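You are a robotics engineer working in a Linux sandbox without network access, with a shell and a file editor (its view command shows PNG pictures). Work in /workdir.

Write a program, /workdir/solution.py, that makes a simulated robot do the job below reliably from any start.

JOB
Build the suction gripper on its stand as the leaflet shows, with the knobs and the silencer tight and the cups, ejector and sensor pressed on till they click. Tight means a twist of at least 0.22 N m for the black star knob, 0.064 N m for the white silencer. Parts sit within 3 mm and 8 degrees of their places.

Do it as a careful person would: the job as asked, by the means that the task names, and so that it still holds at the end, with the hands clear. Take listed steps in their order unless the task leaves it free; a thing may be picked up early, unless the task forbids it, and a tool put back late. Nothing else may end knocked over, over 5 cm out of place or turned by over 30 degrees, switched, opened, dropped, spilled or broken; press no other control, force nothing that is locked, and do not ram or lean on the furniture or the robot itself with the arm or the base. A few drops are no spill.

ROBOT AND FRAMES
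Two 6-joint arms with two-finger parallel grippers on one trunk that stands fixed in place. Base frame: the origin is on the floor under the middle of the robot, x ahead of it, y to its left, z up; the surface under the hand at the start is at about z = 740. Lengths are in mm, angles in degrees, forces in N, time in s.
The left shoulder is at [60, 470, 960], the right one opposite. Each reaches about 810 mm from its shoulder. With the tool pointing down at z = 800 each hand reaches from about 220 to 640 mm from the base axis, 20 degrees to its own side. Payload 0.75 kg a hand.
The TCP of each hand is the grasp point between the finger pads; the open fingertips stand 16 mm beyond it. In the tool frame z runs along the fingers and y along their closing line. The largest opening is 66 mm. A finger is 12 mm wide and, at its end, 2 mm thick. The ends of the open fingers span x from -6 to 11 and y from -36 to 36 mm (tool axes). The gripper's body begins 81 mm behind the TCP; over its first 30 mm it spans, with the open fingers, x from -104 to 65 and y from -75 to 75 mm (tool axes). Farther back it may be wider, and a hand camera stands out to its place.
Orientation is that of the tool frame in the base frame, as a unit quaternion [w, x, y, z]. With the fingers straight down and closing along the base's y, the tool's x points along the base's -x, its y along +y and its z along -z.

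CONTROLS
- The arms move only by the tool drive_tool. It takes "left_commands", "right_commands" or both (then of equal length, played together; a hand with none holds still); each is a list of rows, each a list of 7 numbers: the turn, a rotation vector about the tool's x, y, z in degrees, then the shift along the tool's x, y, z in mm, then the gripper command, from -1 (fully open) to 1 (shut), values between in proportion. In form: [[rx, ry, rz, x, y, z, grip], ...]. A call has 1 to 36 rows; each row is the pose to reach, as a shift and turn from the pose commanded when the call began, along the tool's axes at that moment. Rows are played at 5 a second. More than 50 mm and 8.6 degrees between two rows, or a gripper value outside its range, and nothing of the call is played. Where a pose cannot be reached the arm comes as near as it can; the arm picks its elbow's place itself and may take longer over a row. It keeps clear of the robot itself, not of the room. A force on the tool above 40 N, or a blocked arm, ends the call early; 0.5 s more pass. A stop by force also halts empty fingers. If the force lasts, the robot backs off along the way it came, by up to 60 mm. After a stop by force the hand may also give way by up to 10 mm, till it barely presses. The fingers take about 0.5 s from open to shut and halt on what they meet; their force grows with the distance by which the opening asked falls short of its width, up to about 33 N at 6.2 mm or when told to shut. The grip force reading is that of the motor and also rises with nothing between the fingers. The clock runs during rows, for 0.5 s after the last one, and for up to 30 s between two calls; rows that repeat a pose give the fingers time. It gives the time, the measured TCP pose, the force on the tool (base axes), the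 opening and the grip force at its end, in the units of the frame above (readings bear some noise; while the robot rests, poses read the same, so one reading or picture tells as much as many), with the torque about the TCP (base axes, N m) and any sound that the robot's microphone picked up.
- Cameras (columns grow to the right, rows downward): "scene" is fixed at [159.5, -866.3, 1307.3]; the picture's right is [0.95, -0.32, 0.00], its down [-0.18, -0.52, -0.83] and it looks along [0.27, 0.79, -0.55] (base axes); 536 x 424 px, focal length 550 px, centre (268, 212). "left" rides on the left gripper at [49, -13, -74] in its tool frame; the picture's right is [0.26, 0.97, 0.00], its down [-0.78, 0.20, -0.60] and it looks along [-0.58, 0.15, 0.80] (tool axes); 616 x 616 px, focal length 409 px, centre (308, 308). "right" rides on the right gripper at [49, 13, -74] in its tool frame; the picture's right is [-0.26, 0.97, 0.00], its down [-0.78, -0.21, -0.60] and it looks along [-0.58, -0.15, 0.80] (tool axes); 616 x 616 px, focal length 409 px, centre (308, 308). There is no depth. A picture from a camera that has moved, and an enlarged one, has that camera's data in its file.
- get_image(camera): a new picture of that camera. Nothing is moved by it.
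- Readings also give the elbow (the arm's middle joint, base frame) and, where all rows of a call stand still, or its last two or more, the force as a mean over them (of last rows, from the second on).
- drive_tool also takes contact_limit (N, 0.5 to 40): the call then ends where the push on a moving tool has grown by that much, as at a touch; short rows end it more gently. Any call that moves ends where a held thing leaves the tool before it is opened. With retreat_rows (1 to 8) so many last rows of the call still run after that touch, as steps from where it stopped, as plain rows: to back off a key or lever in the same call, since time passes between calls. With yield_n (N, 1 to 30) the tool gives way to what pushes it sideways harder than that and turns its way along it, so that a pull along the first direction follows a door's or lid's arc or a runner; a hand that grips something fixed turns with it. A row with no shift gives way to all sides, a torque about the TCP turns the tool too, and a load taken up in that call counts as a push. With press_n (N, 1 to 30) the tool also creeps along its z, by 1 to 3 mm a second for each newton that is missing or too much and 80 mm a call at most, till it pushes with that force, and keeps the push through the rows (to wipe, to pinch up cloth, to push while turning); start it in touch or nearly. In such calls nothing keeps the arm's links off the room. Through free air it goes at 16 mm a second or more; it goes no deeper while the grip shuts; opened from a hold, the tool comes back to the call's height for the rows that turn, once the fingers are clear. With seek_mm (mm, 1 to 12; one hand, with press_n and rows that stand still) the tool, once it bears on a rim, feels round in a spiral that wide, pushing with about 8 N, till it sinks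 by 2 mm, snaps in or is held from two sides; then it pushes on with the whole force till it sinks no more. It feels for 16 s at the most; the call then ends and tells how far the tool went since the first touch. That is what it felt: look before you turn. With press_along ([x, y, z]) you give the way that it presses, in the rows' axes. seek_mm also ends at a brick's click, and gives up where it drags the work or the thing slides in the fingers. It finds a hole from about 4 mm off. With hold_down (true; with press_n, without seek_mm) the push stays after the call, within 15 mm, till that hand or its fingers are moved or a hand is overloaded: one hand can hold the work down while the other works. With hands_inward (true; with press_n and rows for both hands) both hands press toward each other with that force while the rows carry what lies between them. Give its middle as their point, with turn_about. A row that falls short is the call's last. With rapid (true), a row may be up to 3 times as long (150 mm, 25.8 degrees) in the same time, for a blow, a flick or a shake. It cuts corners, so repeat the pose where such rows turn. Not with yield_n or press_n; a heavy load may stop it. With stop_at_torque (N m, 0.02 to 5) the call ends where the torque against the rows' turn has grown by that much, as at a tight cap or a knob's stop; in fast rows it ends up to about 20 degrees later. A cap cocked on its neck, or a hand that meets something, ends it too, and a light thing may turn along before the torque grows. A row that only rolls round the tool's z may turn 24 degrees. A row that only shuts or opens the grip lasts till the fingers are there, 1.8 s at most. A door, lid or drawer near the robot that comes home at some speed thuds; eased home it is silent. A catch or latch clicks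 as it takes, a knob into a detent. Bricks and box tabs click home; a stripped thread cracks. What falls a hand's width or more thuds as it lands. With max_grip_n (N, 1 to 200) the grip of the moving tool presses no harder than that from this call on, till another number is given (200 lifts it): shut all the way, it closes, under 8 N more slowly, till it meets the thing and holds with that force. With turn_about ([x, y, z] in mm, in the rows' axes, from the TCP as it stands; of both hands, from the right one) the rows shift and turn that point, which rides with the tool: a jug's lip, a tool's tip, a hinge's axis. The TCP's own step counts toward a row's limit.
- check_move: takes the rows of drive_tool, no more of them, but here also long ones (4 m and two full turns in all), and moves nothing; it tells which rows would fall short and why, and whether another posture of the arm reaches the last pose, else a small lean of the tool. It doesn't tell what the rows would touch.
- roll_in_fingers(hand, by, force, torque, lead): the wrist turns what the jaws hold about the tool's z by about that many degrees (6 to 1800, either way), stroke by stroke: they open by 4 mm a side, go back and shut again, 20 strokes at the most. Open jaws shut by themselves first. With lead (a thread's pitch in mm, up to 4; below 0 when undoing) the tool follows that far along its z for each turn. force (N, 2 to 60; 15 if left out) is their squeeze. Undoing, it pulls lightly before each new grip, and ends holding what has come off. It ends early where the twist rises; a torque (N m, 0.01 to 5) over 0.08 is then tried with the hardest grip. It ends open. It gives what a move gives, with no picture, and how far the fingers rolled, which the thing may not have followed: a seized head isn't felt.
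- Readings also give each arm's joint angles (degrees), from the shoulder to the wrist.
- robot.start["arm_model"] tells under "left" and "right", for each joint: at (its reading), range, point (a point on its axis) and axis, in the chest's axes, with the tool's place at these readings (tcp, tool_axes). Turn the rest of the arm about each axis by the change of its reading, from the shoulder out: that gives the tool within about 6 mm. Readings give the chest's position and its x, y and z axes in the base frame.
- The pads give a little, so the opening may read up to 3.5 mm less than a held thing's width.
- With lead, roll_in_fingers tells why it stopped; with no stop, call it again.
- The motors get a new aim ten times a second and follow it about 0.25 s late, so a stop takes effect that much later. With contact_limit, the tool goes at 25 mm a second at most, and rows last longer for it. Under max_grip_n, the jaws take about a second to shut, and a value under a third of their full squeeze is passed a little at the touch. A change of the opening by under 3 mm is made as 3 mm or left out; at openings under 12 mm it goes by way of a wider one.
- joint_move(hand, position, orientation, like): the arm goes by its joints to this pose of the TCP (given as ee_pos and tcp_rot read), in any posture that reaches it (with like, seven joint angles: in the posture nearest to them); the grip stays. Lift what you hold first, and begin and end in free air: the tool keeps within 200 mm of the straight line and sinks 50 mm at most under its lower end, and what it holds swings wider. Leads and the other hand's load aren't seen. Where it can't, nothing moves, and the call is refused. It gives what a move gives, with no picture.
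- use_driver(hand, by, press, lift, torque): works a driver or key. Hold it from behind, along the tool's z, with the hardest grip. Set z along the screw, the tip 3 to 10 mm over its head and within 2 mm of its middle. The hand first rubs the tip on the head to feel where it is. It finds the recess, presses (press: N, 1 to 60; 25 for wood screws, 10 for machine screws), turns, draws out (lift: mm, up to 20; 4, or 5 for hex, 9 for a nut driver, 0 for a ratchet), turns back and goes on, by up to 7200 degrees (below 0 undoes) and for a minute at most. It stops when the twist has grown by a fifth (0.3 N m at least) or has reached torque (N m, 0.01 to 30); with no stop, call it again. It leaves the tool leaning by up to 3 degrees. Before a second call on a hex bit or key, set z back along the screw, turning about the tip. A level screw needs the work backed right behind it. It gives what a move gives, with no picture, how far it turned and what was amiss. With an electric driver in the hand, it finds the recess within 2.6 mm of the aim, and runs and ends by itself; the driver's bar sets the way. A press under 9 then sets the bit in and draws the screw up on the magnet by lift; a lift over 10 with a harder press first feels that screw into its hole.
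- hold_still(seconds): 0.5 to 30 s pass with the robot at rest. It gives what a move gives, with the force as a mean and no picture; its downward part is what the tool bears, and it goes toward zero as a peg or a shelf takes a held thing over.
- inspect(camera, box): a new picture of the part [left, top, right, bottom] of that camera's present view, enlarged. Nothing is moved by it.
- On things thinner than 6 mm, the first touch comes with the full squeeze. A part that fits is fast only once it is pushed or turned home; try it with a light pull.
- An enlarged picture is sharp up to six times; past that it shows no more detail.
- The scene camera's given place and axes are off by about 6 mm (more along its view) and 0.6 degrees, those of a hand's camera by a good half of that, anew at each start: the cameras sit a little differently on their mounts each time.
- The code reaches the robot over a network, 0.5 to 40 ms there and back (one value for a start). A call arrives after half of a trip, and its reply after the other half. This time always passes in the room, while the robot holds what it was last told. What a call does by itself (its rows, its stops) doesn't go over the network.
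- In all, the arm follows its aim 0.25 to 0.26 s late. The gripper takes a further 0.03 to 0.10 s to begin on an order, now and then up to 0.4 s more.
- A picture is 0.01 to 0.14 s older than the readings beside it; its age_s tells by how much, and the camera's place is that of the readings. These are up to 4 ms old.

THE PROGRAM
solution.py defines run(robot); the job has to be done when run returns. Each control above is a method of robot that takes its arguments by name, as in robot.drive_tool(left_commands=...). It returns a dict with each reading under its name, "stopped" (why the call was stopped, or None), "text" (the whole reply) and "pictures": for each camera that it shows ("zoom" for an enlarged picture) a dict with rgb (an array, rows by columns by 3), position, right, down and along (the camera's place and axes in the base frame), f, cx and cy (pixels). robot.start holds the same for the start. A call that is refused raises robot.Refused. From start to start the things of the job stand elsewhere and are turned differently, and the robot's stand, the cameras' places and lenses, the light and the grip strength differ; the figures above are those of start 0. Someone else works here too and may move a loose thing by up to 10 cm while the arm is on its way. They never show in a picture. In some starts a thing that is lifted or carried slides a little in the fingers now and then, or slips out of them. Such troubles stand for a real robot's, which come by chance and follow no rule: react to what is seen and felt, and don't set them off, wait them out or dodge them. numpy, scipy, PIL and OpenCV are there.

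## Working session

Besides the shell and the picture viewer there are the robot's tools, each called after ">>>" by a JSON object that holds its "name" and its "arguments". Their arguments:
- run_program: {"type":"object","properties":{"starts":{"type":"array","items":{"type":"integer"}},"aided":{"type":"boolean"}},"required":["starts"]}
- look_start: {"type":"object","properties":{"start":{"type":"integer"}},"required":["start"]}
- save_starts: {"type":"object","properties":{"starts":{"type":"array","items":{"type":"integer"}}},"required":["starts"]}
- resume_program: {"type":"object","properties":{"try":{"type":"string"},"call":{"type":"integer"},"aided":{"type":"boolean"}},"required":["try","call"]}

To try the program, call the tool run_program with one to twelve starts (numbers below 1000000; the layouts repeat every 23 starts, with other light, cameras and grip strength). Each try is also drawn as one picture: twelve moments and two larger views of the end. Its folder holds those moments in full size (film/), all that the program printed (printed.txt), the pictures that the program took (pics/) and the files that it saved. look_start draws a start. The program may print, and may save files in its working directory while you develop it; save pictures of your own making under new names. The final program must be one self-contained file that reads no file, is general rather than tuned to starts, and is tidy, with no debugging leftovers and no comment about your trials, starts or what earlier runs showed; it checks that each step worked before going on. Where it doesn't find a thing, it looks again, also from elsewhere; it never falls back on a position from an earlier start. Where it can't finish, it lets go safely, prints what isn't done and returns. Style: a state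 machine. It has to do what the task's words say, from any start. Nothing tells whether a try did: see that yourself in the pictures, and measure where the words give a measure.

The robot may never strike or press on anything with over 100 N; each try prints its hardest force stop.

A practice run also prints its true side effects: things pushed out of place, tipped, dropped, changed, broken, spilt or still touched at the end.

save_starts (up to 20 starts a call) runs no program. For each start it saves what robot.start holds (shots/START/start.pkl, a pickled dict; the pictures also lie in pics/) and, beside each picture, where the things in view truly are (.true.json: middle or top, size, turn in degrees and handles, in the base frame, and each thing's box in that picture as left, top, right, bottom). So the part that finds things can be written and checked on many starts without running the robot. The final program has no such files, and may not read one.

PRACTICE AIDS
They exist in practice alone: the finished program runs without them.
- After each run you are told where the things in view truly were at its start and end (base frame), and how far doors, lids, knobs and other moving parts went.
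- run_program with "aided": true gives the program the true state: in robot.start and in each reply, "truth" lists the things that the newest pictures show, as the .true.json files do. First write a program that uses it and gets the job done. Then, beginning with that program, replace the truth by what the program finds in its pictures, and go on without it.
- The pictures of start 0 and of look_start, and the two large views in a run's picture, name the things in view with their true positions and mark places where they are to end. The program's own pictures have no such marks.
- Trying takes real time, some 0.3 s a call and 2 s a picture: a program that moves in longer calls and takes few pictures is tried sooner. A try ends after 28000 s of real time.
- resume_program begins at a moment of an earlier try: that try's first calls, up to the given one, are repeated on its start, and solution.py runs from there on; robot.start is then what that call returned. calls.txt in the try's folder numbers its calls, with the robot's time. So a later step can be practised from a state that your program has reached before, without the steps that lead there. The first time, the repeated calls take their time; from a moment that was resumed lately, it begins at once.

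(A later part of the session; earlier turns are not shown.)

```bash
cd /workdir; ls; ls dev; wc -l dev/p*.py; cat dev/mk.sh; cat dev/t36.py
```

```text
bt.sh
dev
lg.sh
lst.py
m.png
m2.png
mont.py
pics
runs
seg.sh
shots
sm.py
solution.py
start0
P5.pkl
P6.pkl
ana0.py
ana1.py
ana10.py
ana2.py
ana3.py
ana4.py
ana5.py
ana6.py
ana7.py
ana8.py
ana9.py
base0.py
cal.pkl
dv.py
e1.py
e2.py
e3.py
e4.py
e5.py
e6.py
e7.py
e8.py
e9.py
ed.py
h.py
ld.py
mk.sh
mock.py
obs10.pkl
old_kin.py
p1_geom.py
p2_vision.py
p3_kin.py
p4_arm.py
p5_world.py
p6_find.py
p7_travel.py
p8_plan.py
p9_job.py
rp.py
runs
shots
standfits.pkl
t1.py
t10.py
t11.py
t12.py
t13.py
t14.py
t15.py
t16.py
t17.py
t18.py
t19.py
t2.py
t20.py
t21.py
t22.py
t23.py
t24.py
t25.py
t26.py
t27.py
t28.py
t29.py
t3.py
t30.py
t31.py
t32.py
t33.py
t34.py
t35.py
t36.py
t37.py
t38.py
t39.py
t4.py
t40.py
t41.py
t42.py
t43.py
t44.py
t45.py
t46.py
t47.py
t48.py
t49.py
t5.py
t50.py
t51.py
t52.py
t53.py
t54.py
t55.py
t56.py
t6.py
t7.py
t8.py
t9.py
vn.py
x1.py
x2.py
x3.py
x4.py
x5.py
x6.py
x7.py
   253 dev/p1_geom.py
   224 dev/p2_vision.py
    66 dev/p3_kin.py
   246 dev/p4_arm.py
   202 dev/p5_world.py
   176 dev/p6_find.py
    52 dev/p7_travel.py
   244 dev/p8_plan.py
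   557 dev/p9_job.py
  2020 total
#!/bin/bash
# mk.sh [RESUME checkpoint] [extra file]
cd /workdir/dev; cat p[0-9]_*.py h.py > ../solution.py
echo "RESUME='$1'" >> ../solution.py
echo "def STOP(job,state): return False" >> ../solution.py
echo "def SETUP(robot): pass" >> ../solution.py
[ -n "$2" ] && cat $2 >> ../solution.py
python3 -c "import ast;ast.parse(open('/workdir/solution.py').read())"
"""planner test on the surveyed layouts"""
from rp import *
import ld,time;from rp import _load
def jobs():
    seen=set()
    for d in sorted(glob.glob('/workdir/runs/0[3-9]*_start*'))[::-1]:
        n=int(d.split('start')[1]);cks=sorted(glob.glob(d+'/ck_*_choose.pkl'),key=lambda f:int(f.split('ck_')[1].split('_')[0]))
        if n%23 in seen or not cks or int(cks[0].split('ck_')[1].split('_')[0])>90: continue
        seen.add(n%23);yield n%23,(lambda d=d,c=cks[0]:_load(c,type('R',(),dict(start=None)))[0])
    for f in glob.glob('runs/01[56]_start*'):
        n=int(f.split('start')[1])
        if n in seen: continue
        def mk(f=f):
            job,V=ld.load(f);job.world.loose,job.world.table=pickle.load(open(f+'/parts.pkl','rb'));j=Job(job.robot);j.arms=job.arms;j.world.__dict__.update(job.world.__dict__);return j
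        yield n,mk
J=sorted(jobs(),key=lambda j:j[0]);sel=[int(a) for a in sys.argv[3:]]
for n,mk in [j for j in J if not sel or j[0] in sel][int(sys.argv[1])::int(sys.argv[2])]:
    job=mk();w=job.world;job.asides=0;job.failures=0;out=[];T=time.time()
    while job.choose()=='approach':
        p=job.part;txt=('*' if job.clearing else '')+p.kind;odd=job.clearing
        for leg in range(5):
            t=time.time();m=job.plan()
            if m is None: txt+=f' NONE{p.middle[:2].round()}';odd=True;break
            sk=turn_vector(m.pick@inv(m.put));txt+=f' {m.arm.side[0]}{m.grasp.lean}w{m.grasp.width:.0f}'+(f's{norm(sk):.0f}' if norm(sk)>1 else '')+(f' t{time.time()-t:.0f}' if time.time()-t>6 else '')
            odd|=norm(sk)>1 or leg>(p.kind in LYING) or (m.seated and abs(m.grasp.lean)>(0 if p.kind in SCREWED else 22))
            p.place=m.goal
            if m.seated or job.clearing: break
        if not job.clearing: w.loose.remove(p);p.place=w.seat_pose(job.seat);w.fitted[job.seat.name]=p
        if odd: out.append(txt)
    print(n,w.stand[:2,3].round(),len(w.fitted),'; '.join(out),f'({time.time()-T:.0f}s)')
print('MB',resource.getrusage(0).ru_maxrss//1024)
```

```bash
cd /workdir/dev; cat p9_job.py
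```

```text
# ---------------------------------------------------------------- the job

THREADS = {"knob": (6.1, 0.26), "silencer": (3.0, 0.085)}  # turns, and the rise of torque in N m that shows tightness
SQUEEZE = 25  # a grip that slips before a thread is harmed
BITE = 18  # fingers that slip on a tight part walk off it, so they turn no farther at a time near the thread's end
PUSHES = (7, 13, 19, 26, 31)
TOPS = {"sensor": (44, 0), "ejector": (26, 12), "silencer": (34, 0), "cup": (29, 0)}  # the height where fingertips can press, and their opening
ASIDES = 8  # the most parts that are put aside
PATIENCE = 9  # setbacks in a row, after which the work is given up


class Setback(Exception):
    """A step has not had the outcome that it should have."""


def require(condition, trouble):
    if not condition:
        raise Setback(trouble)


def next_aim(misses):
    """The sideways offset that is likeliest to find a hole, given the tracks along which a part has skidded on its rim."""
    grid = np.array(list(itertools.product(np.linspace(-3.6, 3.6, 25), repeat=2)))
    belief = (1 + norm(grid, axis=1) ** 2 / 4) ** -2.5
    for miss in misses:
        belief *= 1 - 0.9 * np.exp(-norm(grid[:, None] - miss, axis=-1) ** 2).max(1)
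    return grid[(np.exp(-norm(grid[:, None] - grid, axis=-1) ** 2) @ belief).argmax()]


class Job:
    def __init__(self, robot):
        self.robot, self.world = robot, World()
        self.arms = [Arm(robot, side) for side in ("left", "right")]
        self.active = None  # the arm that is out of its parking place
        self.seat = self.part = self.move = None
        self.origin = self.goal = self.target = None  # the part's pose at its pick and at its goal, and the tool's pose there
        self.offset = None  # of the load from its goal, as last seen
        self.misses = []  # series of offsets at which the part has met the rim of its seat
        self.to_go = None  # degrees that a thread has left to turn; None when nothing is left to tighten
        self.failed_state, self.failures, self.searches = None, 0, 0
        self.clearing, self.asides = False, 0  # whether the part is only being put aside, and how many have been

    def step(self, state):
        """Runs one state and gives the next one."""
        try:
            return getattr(self, state)()
        except (Setback, self.robot.Refused) as trouble:
            print(f"{self.seat.name if self.seat else 'stand'}, {state}: {trouble}")
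            self.failed_state = state
            return "recover"

    # ---- moving

    def park(self, arm):
        place = arm.chain.shoulder + (230, 0, 120)
        arm.follow(route(arm, arm.solve(facing(arm, place)), self.world.obstacles()))
        self.active = None

    def go(self, arm, tool):
        """Takes an arm to a tool pose through free air, once the other arm is out of the way."""
        goal = arm.solve(tool)
        if np.isnan(goal[0]):
            return False
        if self.active not in (None, arm):
            self.park(self.active)
        self.active = arm
        tries = 1 if arm.stretch(tool) < STIFF else 3
        return any(arm.follow(route(arm, goal, self.world.obstacles())) for _ in range(tries))

    def view_from(self, arm, tools):
        """A picture from the first of the tool poses that is within reach and clear of everything."""
        obstacles, points = self.world.obstacles(), carried_points(arm)
        for tool in tools:
            if arm.stretch(tool) < STIFF and np.isfinite(arm.solve(tool)[0]) and room(obstacles, apply(tool, points), 25.0) >= 25:
                self.go(arm, tool)
                return arm.picture()
        return None

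    # ---- getting to know the table

    def locate_stand(self):
        world = self.world
        views = [HandView(arm, self.robot.start["pictures"][arm.side]) for arm in self.arms]
        for arm in sorted(self.arms, key=lambda arm: -abs(arm.tool[1, 3])):
            self.park(arm)
        places = [(arm, np.array([x, y * np.sign(arm.chain.shoulder[1]), TABLE]))
                  for x, y in ((420, 100), (420, 300), (330, 0), (520, 200)) for arm in self.arms]
        while views or places:
            if not views:
                arm, place = places.pop(0)
                views.append(self.view_from(arm, [viewpoint(arm, place, 430, lean) for lean in (0, 10, 20)]))
            view = views.pop(0)
            fit = view and find_stand(view)
            if fit:
                place = view.camera @ fit.place
                world.stand = pose((*place[:2, 3], TABLE), turn(heading(place[:3, 0]) * EZ))
                for arm in self.arms:
                    arm.bound = world.stand[1, 3] + TABLE_END + 40
                return "calibrate"
        return "finish"

    def calibrate(self):
        world = self.world
        for arm in self.arms:
            for distance, lean, roll, sway in ((340, 0, 0, 0), (240, 0, 70, 0), (260, 0, 0, 22), (240, 20, 0, 0),
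                                               (260, 0, 0, -22), (240, 0, -70, 0), (280, -22, 0, 0)):
                beam = apply(world.stand, BEAM * EZ)
                view = self.view_from(arm, [viewpoint(arm, beam, distance + 4 * more, lean + more, roll, sway)
                                            for more in range(0, 50, 6)])
                fit = view and find_stand(view)
                if fit:
                    world.sights.append((view, fit))
                    world.calibrate()
            own = [view for view, _ in world.sights if view.arm is arm]
            if len(own) < 3:
                return "finish"
            arm.seen_mount = find_mount(own)
            world.calibrate()
            world.balance(own)
        views, world.sights = [view for view, _ in world.sights], []
        world.find_leaflet(views[::2])
        for view in views:
            world.observe(view)
        return "survey"

    def survey(self, done=lambda: False):
        """Looks at the table from above until every cell that can be shown has been seen; each search looks from elsewhere."""
        world, other = self.world, self.searches
        for arm in sorted(self.arms, key=lambda arm: arm is not self.active):
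            side = np.sign(arm.chain.shoulder[1])
            tools = [facing(arm, arm.chain.shoulder + (*turn(-side * angle * EZ)[:2, 0] * radius, 110 - 25 * other), lean, roll)
                     for angle in range(-5 * other, 61, 12) for radius in (230, 330, 430, 520)
                     for lean in (-22, 0) for roll in (0, 60, -60)]
            tools = np.array([tool for tool in tools if np.isfinite(arm.solve(tool)[0]) and tool[0, 3] < 560])
            view = HandView(arm, self.robot.start["pictures"][arm.side])
            free = np.uint8(~view.hidden(view.bodies(), 22))
            shows = []
            for camera in tools @ arm.mount:
                pixels, sight = view.project(apply(inv(camera), CELLS)), camera[:3, 3] - CELLS
                near = norm(sight, axis=-1) < np.minimum(620, 1.6 * sight[..., 2])
                shows.append(near & view.inside(pixels, 22) & (view.sample(free, pixels) > 0))
            shows = np.array(shows) & (side * CELLS[..., 1] > -20) & world.wanted()
            tries = np.zeros(world.seen.shape, int)
            while not done():
                gains = (shows & ~world.seen & (tries < 3)).sum((1, 2))
                if gains.max() < 12:
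                    break
                best = gains.argmax()
                tries += shows[best]
                shows[best] = False
                view = self.view_from(arm, [tools[best]])
                if view:
                    world.observe(view)
        return "choose"

    # ---- taking a part

    def planner(self, part, without=(), seats=()):
        return Planner(self.world, self.arms, part, self.world.obstacles([part, *without], seats), 0.4 * self.failures)

    def plan(self):
        """The next move of the chosen part."""
        planner = self.planner(self.part)
        return planner.aside() if self.clearing else planner.to_seat(self.seat)

    def in_the_way(self):
        """A loose part that has to be put aside now, so that it or a neighbour can be taken when its turn comes."""
        world, seats, gone = self.world, [], []
        for step_seats in STEPS:
            seats += [seat for seat in step_seats if seat.name not in world.fitted]
            parts = [part for part in world.loose if any(seat.kind == part.kind for seat in step_seats)]
            for part in parts:
                if self.planner(part, gone, seats).can_pick():
                    continue
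                near = sorted(world.loose, key=lambda other: norm(other.middle - part.middle))
                count = next((count for count in range(1, 6) if self.planner(part, near[:count]).can_pick()), 0)
                if count and self.planner(near[count - 1]).aside():
                    return near[count - 1]
            gone += parts
        return None

    def choose(self):
        """Takes the first step of the leaflet that is not done, and pairs its seats with the loose parts."""
        world = self.world
        seats = next(filter(None, ([seat for seat in seats if seat.name not in world.fitted] for seats in STEPS)), None)
        if seats is None:
            return "finish"
        self.seat, self.part = seats[0], self.in_the_way() if self.asides < ASIDES else None
        self.clearing = self.part is not None
        if self.clearing:
            self.asides += 1
            return "approach"
        seats = [seat for seat in seats if seat.kind == self.seat.kind]
        parts = [part for part in world.loose if part.kind == self.seat.kind]
        if not parts:
            return "search"
        moves = [[planner.to_seat(seat, direct=True) for seat in seats] for planner in map(self.planner, parts)]
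        costs = np.array([[min(move.cost, 8) if move else 8 for move in row] for row in moves])
        part, seat = min(zip(*linear_sum_assignment(costs)), key=lambda pair: costs[pair])
        self.seat, self.part = seats[seat], parts[part]
        return "approach"

    def sight_part(self, view, reach):
        """Refines the place of the chosen part by a close picture."""
        part = self.part
        turns = [spin(z=yaw) for yaw in ((0, 20, -20) if part.kind == "knob" and reach > 5 else (0,))]
        fit = track(view, SHAPES[part.kind], inv(view.camera) @ part.place, [0.4, 0.4, 10, 6, 6, 1.5],
                    view.bodies(self.world.furniture()), level_frame(part), reach, turns)
        note("part", view, fit)
        if fit.support < 0.45:
            return False
        say("moved", step_vector(inv(part.place @ level_frame(part)) @ view.camera @ fit.place @ level_frame(part)))
        place = view.camera @ fit.place
        part.place = place if part.kind in (*PERIODS, "knob") else nearest_twin(part.kind, place, part.place)
        if part not in self.world.loose:
            self.world.loose.append(part)
        return True

    def approach(self):
        """Takes a close look at the part on the way to it."""
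        part = self.part
        move = self.plan()
        require(move, "no grasp is within reach")
        arm, pick = move.arm, part.place @ move.pick
        arm.opening = OPEN
        ways = (170, 140, 200) if part.kind == "arm" else (100, 70, 130)
        view = self.view_from(arm, [pick @ shift(z=-way) for way in ways]
                              + [viewpoint(arm, part.middle, 240, lean) for lean in range(0, 50, 8)])
        require(view, "there is no place to look from")
        self.world.observe(view)
        if not self.sight_part(view, 10.0):
            self.world.loose = [each for each in self.world.loose if each is not part]
            raise Setback("the part is not where it was")
        self.move = self.plan()
        require(self.move, "no grasp is within reach")
        return "grasp"

    def grasp(self):
        part, move, arm = self.part, self.move, self.move.arm
        arm.opening = move.openings[0]
        require(self.go(arm, shift(z=move.grasp.rise) @ part.place @ move.pick), "the way to the part is blocked")
        require(self.sight_part(arm.picture(), 5.0), "the part is not where it was")
        pick = part.place @ move.pick
        require(arm.settle(shift(z=move.grasp.rise - 6) @ pick, -EZ), "the hand does not settle over the part")
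        require(arm.descend(pick, nudges=2) < 3.5, "the fingers do not get down to the part")
        arm.set_opening(0, max_grip_n=200)
        say("closed", arm.width, step_vector(inv(pick) @ arm.tool))
        require(move.grasp.least < arm.width < move.grasp.width + 3 + move.grasp.skew / 6, "the fingers have missed the part")
        self.world.loose.remove(part)
        self.origin = pick @ inv(move.put)
        arm.load, arm.unsnapped = Part(part.kind, inv(move.put)), False
        self.misses, self.to_go = [], None
        require(arm.advance(RISE * EZ), "the part does not lift")
        return "align"

    # ---- putting it in its place

    def measure_load(self, view):
        load, arm = view.arm.load, view.arm
        others, pads = view.bodies(self.world.furniture()), inv(load.place) @ shift(*self.move.grasp.pad)
        fit = track(view, arm.load_solids, inv(arm.mount) @ load.place, [0.7, 1.5, 1.5, 2.5, 0.4, 3], others, pads, 5.0)
        if fit.support < 0.75:
            note("load0", view, fit)
            slides = [shift(*-way * view.tool[2, :3]) @ spin(y=tilt) for way in (0, 8, -8) for tilt in (0, 12, -12)]
            slid = track(view, arm.load_solids, inv(arm.mount) @ load.place, [1, 10, 2, 6, 0.5, 6], others, pads, 6.0, slides)
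            fit = slid if slid.support > fit.support + 0.08 else fit
        note("load", view, fit)
        say("in hand", step_vector(arm.mount @ fit.place @ self.move.put))
        if fit.support > 0.5:
            load.place = arm.mount @ (on_its_hole(view, fit.place) if load.kind == "arm" and self.move.seated else fit.place)
        require(fit.support > 0.5 or not self.move.seated, "the part does not show in the fingers")

    def measure_seat(self, view):
        """The seat's pose as this picture shows it: first the whole stand is fitted, then what carries the seat."""
        world, seat, load = self.world, self.seat, view.arm.load
        held = [self.part.body if load is None else (view.arm.load_solids, view.tool @ load.place)]
        fitted = [part.body for part in world.fitted.values()]
        fit = track(view, STAND, inv(view.camera) @ world.stand, [0.3, 0.3, 0.3, 2, 2, 1.5], view.bodies(held + fitted),
                    inv(world.stand) @ world.seat_pose(seat), 6.0)
        note("stand", view, fit)
        require(fit.support > 0.4 or fit.expected < 120, "the stand is not where it was")
        drift = view.camera @ fit.place @ inv(world.stand) if fit.support > 0.4 and fit.count > 25 else np.eye(4)
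        say("drift", step_vector(inv(world.seat_pose(seat)) @ drift @ world.seat_pose(seat)))
        base, place = world.fitted[seat.base].body if seat.base else (ON_BEAM, world.stand)
        others = [(solids, drift @ each) for solids, each in [(CRADLE, world.stand), (ON_BEAM, world.stand)] + fitted
                  if solids is not base or each is not place]
        fit = Fit(view, base, inv(view.camera) @ drift @ place, [0.3, 0.3, 0.8, 1, 1, 0.4], view.bodies(held + others),
                  (9, 5, 3, 2), shift(*seat.place[:3, 3]))
        note("base", view, fit)
        say("base", step_vector(inv(drift @ place @ seat.place) @ view.camera @ fit.place @ seat.place))
        return (view.camera @ fit.place if fit.count > 12 else drift @ place) @ seat.place

    def measure(self):
        """Looks at the load and at its goal; gives the load's offset from the goal, in the base frame."""
        move, arm = self.move, self.move.arm
        require(arm.width > move.grasp.least, "the part has left the fingers")
        view = arm.picture()
        self.measure_load(view)
        held = view.tool @ arm.load.place
        self.goal = nearest_twin(arm.load.kind, self.measure_seat(view) if move.seated else move.goal, held)
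        self.target = self.goal @ inv(arm.load.place)
        self.offset = (held - self.goal)[:3, 3]
        say("OFFSET", self.offset, turn_vector(held @ inv(self.goal)))
        return self.offset

    def align(self):
        move, arm = self.move, self.move.arm
        entry = self.seat.entry if move.seated else 0.0
        require(self.go(arm, shift(z=entry + HOVER) @ move.goal @ move.put), "the way is blocked")
        self.measure()
        if not move.seated:
            return "set_down"
        aim = next_aim(self.misses)
        for attempt in range(4):
            require(arm.settle(shift(*aim, entry + 6) @ self.target, -EZ, 0.8), "the hand does not settle over the seat")
            if norm(self.measure()[:2] - aim) < 0.9 + 0.25 * attempt:
                break
        return "insert"

    def set_down(self):
        arm = self.move.arm
        require(arm.settle(shift(z=HOVER - 4) @ self.target, -EZ, 3.0), "the hand does not settle over the table")
        arm.descend(shift(z=-1.5) @ self.target, 3.0, 1)
        say("down miss", (arm.tool - self.target)[:3, 3])
        return "release"

    def insert(self):
        """Lowers the part; where it comes down on a rim, it is lifted to be aimed a little to the side."""
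        seat, arm = self.seat, self.move.arm
        aimed = self.offset
        arm.descend(shift(z=seat.entry - 6) @ self.target, 3.0, 0)
        touched = self.measure()
        if touched[2] > seat.entry - 2.5:
            arm.advance(-4 * EZ, 2.0)
            if self.measure()[2] > seat.entry - 2.5:
                self.misses.append(np.linspace((aimed + touched) / 2, self.offset, 3)[:, :2])
                require(len(self.misses) % 6, "the part does not go on")
                arm.advance(EZ * HOVER)
                return "align"
        if seat.kind in SCREWED:
            self.to_go = int(360 * THREADS[seat.kind][0])
            return "screw"
        short = arm.descend(self.target, nudges=1)
        say("insert miss", (arm.tool - self.target)[:3, 3])
        if seat.kind in PRESSED:
            arm.unsnapped = True
            return "press"
        require(short < 9, "the part does not go down")
        return "release"

    def press(self):
        self.move.arm.push_home(PUSHES[:3])
        return "thumb" if self.move.arm.unsnapped else "release"

    def thumb(self):
        """Presses with the fingertips on the top of a part that would rather slide in the fingers."""
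        arm, (top, opening) = self.move.arm, TOPS[self.seat.kind]
        touch = shift(*apply(self.goal, top * EZ) - apply(self.target, TIP)) @ self.target
        if arm.load:
            arm.set_opening(self.move.openings[1])
            arm.load = None
        arm.advance(EZ * (touch[2, 3] + 18 - arm.tool[2, 3]))
        arm.set_opening(opening)
        require(arm.settle(shift(z=14) @ touch, -EZ), "the hand does not settle over the part")
        arm.descend(shift(z=2) @ touch, 3.0)
        arm.push_home(PUSHES)
        require(not arm.unsnapped or self.failures and arm.tool[2, 3] > touch[2, 3] - 4, "the part does not click")
        arm.unsnapped = False  # a fit that has twice borne the hardest push is home, though its click went unheard
        arm.advance(EZ * 12)
        return "release"

    def strokes(self, hold):
        """Joint paths, a degree apart, of the clockwise turns round the seat's axis that begin with a tool pose in the seat."""
        path = self.move.arm.solve(np.array([self.goal @ spin(z=-angle) @ hold for angle in range(720)]))
        return np.split(path, np.flatnonzero(~(abs(np.diff(path, axis=0)).max(1) < 8)) + 1)

    def regrip(self, path, stride):
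        """Lets go, centres the hand on a stroke's path and takes hold again at its beginning."""
        arm, start = self.move.arm, self.move.arm.forward(path[0])
        arm.set_opening(self.move.grasp.width + 14)
        back = path[max(1, abs(path - arm.joints).sum(1).argmin())::-1]
        arm.sense = np.zeros(6)
        require(arm.play(arm.between(arm.command, back[0] + arm.lag(back[0]), 6.0)) and arm.trace(back, stride), "the hand is blocked")
        say("regrip miss", (arm.tool - start)[:3, 3])
        for _ in range(6):
            if norm((arm.tool - start)[:3, 3] * (1, 1, 0.6)) > 1.6:
                arm.nudge(path[0])
                say("settled miss", (arm.tool - start)[:3, 3])
        require(norm((arm.tool - start)[:3, 3]) < 4.5, "the hand does not settle round the part")
        arm.relax()
        arm.set_opening(0, max_grip_n=SQUEEZE if self.to_go > -120 else 200)
        say("gripped", (inv(arm.tool) @ self.goal)[:3, 3])
        require(arm.width > self.move.grasp.least, "the fingers have missed the part")

    def screw(self):
        """Runs the part down in long strokes, and near the thread's end in short bites, until two in a row meet the twist."""
        move, arm = self.move, self.move.arm
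        rise = THREADS[self.seat.kind][1]
        stride = int(np.clip(100 / max(abs(move.grasp.lean), 1), 5, 20))
        full = max(self.strokes(shift(z=1) @ move.put), key=len)
        middle = inv(self.goal) @ arm.forward(full[len(full) // 2])
        last = self.strokes(middle @ shift(x=move.grasp.pad[0] - 2.5))[0][:BITE + 1]  # with the part in the middle of the pads
        path, readings, tight = [], [], 0
        if arm.load:
            level = (inv(self.goal) @ arm.tool @ arm.load.place)[2, 3]
            path = self.strokes(shift(z=level - 2) @ inv(arm.load.place))[0]
        while tight < 2:
            require(self.to_go > -700, "the thread does not come to an end")
            near_end = tight or self.to_go < 2 * BITE
            if near_end or len(path) <= BITE:
                path = last if near_end and len(last) > BITE else full
                self.regrip(path, stride)
            count = BITE if near_end else min(max(self.to_go - 126, BITE), len(path) - 1)
            if count <= BITE:
                arm.trace(path[:count + 1], 6)
                readings.append(arm.twist)
                tight = tight + 1 if arm.twist > min(np.median(readings), 0.15) + rise else 0
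            elif not arm.trace(path[:count + 1], stride, stop_at_torque=0.3):
                count = max(BITE, int(abs(path - arm.joints).sum(1).argmin()))
                path = []
            path, self.to_go = path[count:], self.to_go - count
            say("bite", self.to_go, arm.twist, (inv(arm.tool) @ self.goal)[:3, 3], (arm.command - arm.joints)[5])
            require(arm.width > move.grasp.least, "the fingers have slipped off the part")
            self.failures = 0
            if arm.load and move.grasp.turn_cost > RETAKE:
                return "release"
        self.to_go = None
        return "thumb" if arm.unsnapped else "release"

    def retake(self):
        """Takes hold again of a part that is on its thread but not tight."""
        move = self.planner(self.part).to_turn()
        require(move, "no grasp is within reach")
        self.move, arm = move, move.arm
        arm.opening = move.grasp.width + 14
        require(self.go(arm, shift(z=RISE + 5) @ move.goal @ move.put), "the way is blocked")
        self.goal = nearest_twin(self.part.kind, self.measure_seat(arm.picture()), move.goal)
        self.target = self.goal @ move.put
        require(arm.settle(shift(z=RISE - 4) @ self.target, -EZ), "the hand does not settle over the part")
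        require(arm.descend(shift(z=1) @ self.target) < 3.5, "the fingers do not get down to the part")
        return "screw"

    def release(self):
        move, arm, part = self.move, self.move.arm, self.part
        arm.relax()
        arm.set_opening(move.openings[1])
        part.place = nearest_twin(part.kind, self.world.seat_pose(self.seat) if move.seated else move.goal, self.goal)
        arm.load = None
        arm.advance(EZ * max(self.target[2, 3] + move.grasp.rise - arm.tool[2, 3], 5))
        return "verify" if move.seated else "check_spot"

    def check_spot(self):
        self.part.doubt = 1000
        require(self.sight_part(self.move.arm.picture(), 8.0), "the part is not where it was put")
        if not self.clearing:
            return "approach"
        self.failures = 0
        return "choose"

    def verify(self):
        """Makes sure that the part sits on its seat, from other sides too if the first picture leaves a doubt."""
        part, world, arm = self.part, self.world, self.move.arm
        turns = [spin(z=yaw) for yaw in ((0, 20, -20) if part.kind == "knob" else (0,))]
        for roll in (None, 0, 70, -70):
            view = arm.picture() if roll is None else self.view_from(
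                arm, [viewpoint(arm, part.middle, 200, lean, roll) for lean in range(10, 60, 6)])
            if view is None:
                continue
            seat = nearest_twin(part.kind, self.measure_seat(view), part.place)
            fit = track(view, SHAPES[part.kind], inv(view.camera) @ seat, [1, 1, 15 if part.kind == "knob" else 2, 1, 1, 2],
                        view.bodies(world.furniture()), reach=3.0, variants=turns)
            note("seated", view, fit)
            offset = inv(seat) @ view.camera @ (on_its_hole(view, fit.place) if part.kind == "arm" else fit.place)
            say("VERIFY", step_vector(offset))
            if fit.support > 0.55 and self.to_go is not None:
                return "retake"
            between_ribs = part.kind != "arm" or offset[2, 3] < 2.2 and norm(turn_vector(offset)) < 3.5
            if fit.support > 0.55 and norm(offset[:3, 3]) < 3.5 and between_ribs:
                part.place = part.place @ offset
                world.fitted[self.seat.name] = part
                self.failures = self.searches = 0
                return "choose"
        raise Setback("the part is not on its seat")

    # ---- when something has gone wrong

    def recover(self):
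        """Gets the hand clear after a setback and decides where to take the work up again."""
        arm, move, failed = self.active, self.move, self.failed_state
        self.failures += 1
        if self.failures > PATIENCE + 3 or self.seat is None:
            return "finish"
        if failed == "thumb" and self.failures < 4:
            return "thumb"
        if failed in ("screw", "retake") and self.failures < PATIENCE:
            return "release"
        at_seat = failed in ("insert", "press", "screw")
        if arm and arm.load and (failed == "screw" or arm.width < move.grasp.least):
            if at_seat:
                return "release"
            self.part.place, arm.load = arm.tool @ arm.load.place, None
        if arm:
            if not arm.load:
                arm.set_opening(max(arm.opening, arm.width + 12))
            arm.advance(EZ * (self.seat.entry + 10 if at_seat else 30))
        if arm and arm.load:
            if self.failures % 3 == 0 or self.failures >= PATIENCE:
                move.goal, move.seated, move.openings = self.origin, False, move.openings[:1] * 2
            return "align"
        self.part.doubt = np.inf
        return "look_round" if self.failures < PATIENCE else "finish"

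    def look_round(self):
        """Looks from above at the table round the place where the part was last known to be."""
        place = np.r_[self.part.middle[:2], TABLE]
        arm = min(self.arms, key=lambda arm: norm(arm.chain.shoulder - place) - 100 * (arm is self.active))
        arm.opening = OPEN
        for roll in (50, -50):
            view = self.view_from(arm, [viewpoint(arm, place, 300 + 3 * lean, lean, roll) for lean in range(0, 60, 6)])
            if view:
                self.world.observe(view)
        return "choose"

    def search(self):
        self.searches += 1
        if self.searches > 3:
            print(f"No part was found for the {self.seat.name}.")
            return "finish"
        self.world.seen[:] = False
        return self.survey(lambda: any(part.kind == self.seat.kind for part in self.world.loose))

    def finish(self):
        """Lets down what is still held, and takes the hands clear."""
        for arm in sorted(self.arms, key=lambda arm: arm is not self.active):
            try:
                if arm.load:
                    arm.advance(EZ * (TABLE - apply(arm.tool, carried_points(arm))[:, 2].min()), contact_limit=10)
                    arm.set_opening(arm.width + 12)
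                    arm.load = None
                    arm.advance(EZ * RISE)
                self.park(arm)
            except self.robot.Refused as trouble:
                print(f"The {arm.side} hand cannot be taken clear: {trouble}")
        return "report"

    def report(self):
        undone = [seat.name for seats in STEPS for seat in seats if seat.name not in self.world.fitted]
        print("Not done: " + ", ".join(undone) + "." if undone else "The suction gripper is built.")
        return "done"


def run(robot):
    job, state = Job(robot), "locate_stand"
    while state != "done":
        state = job.step(state)
```

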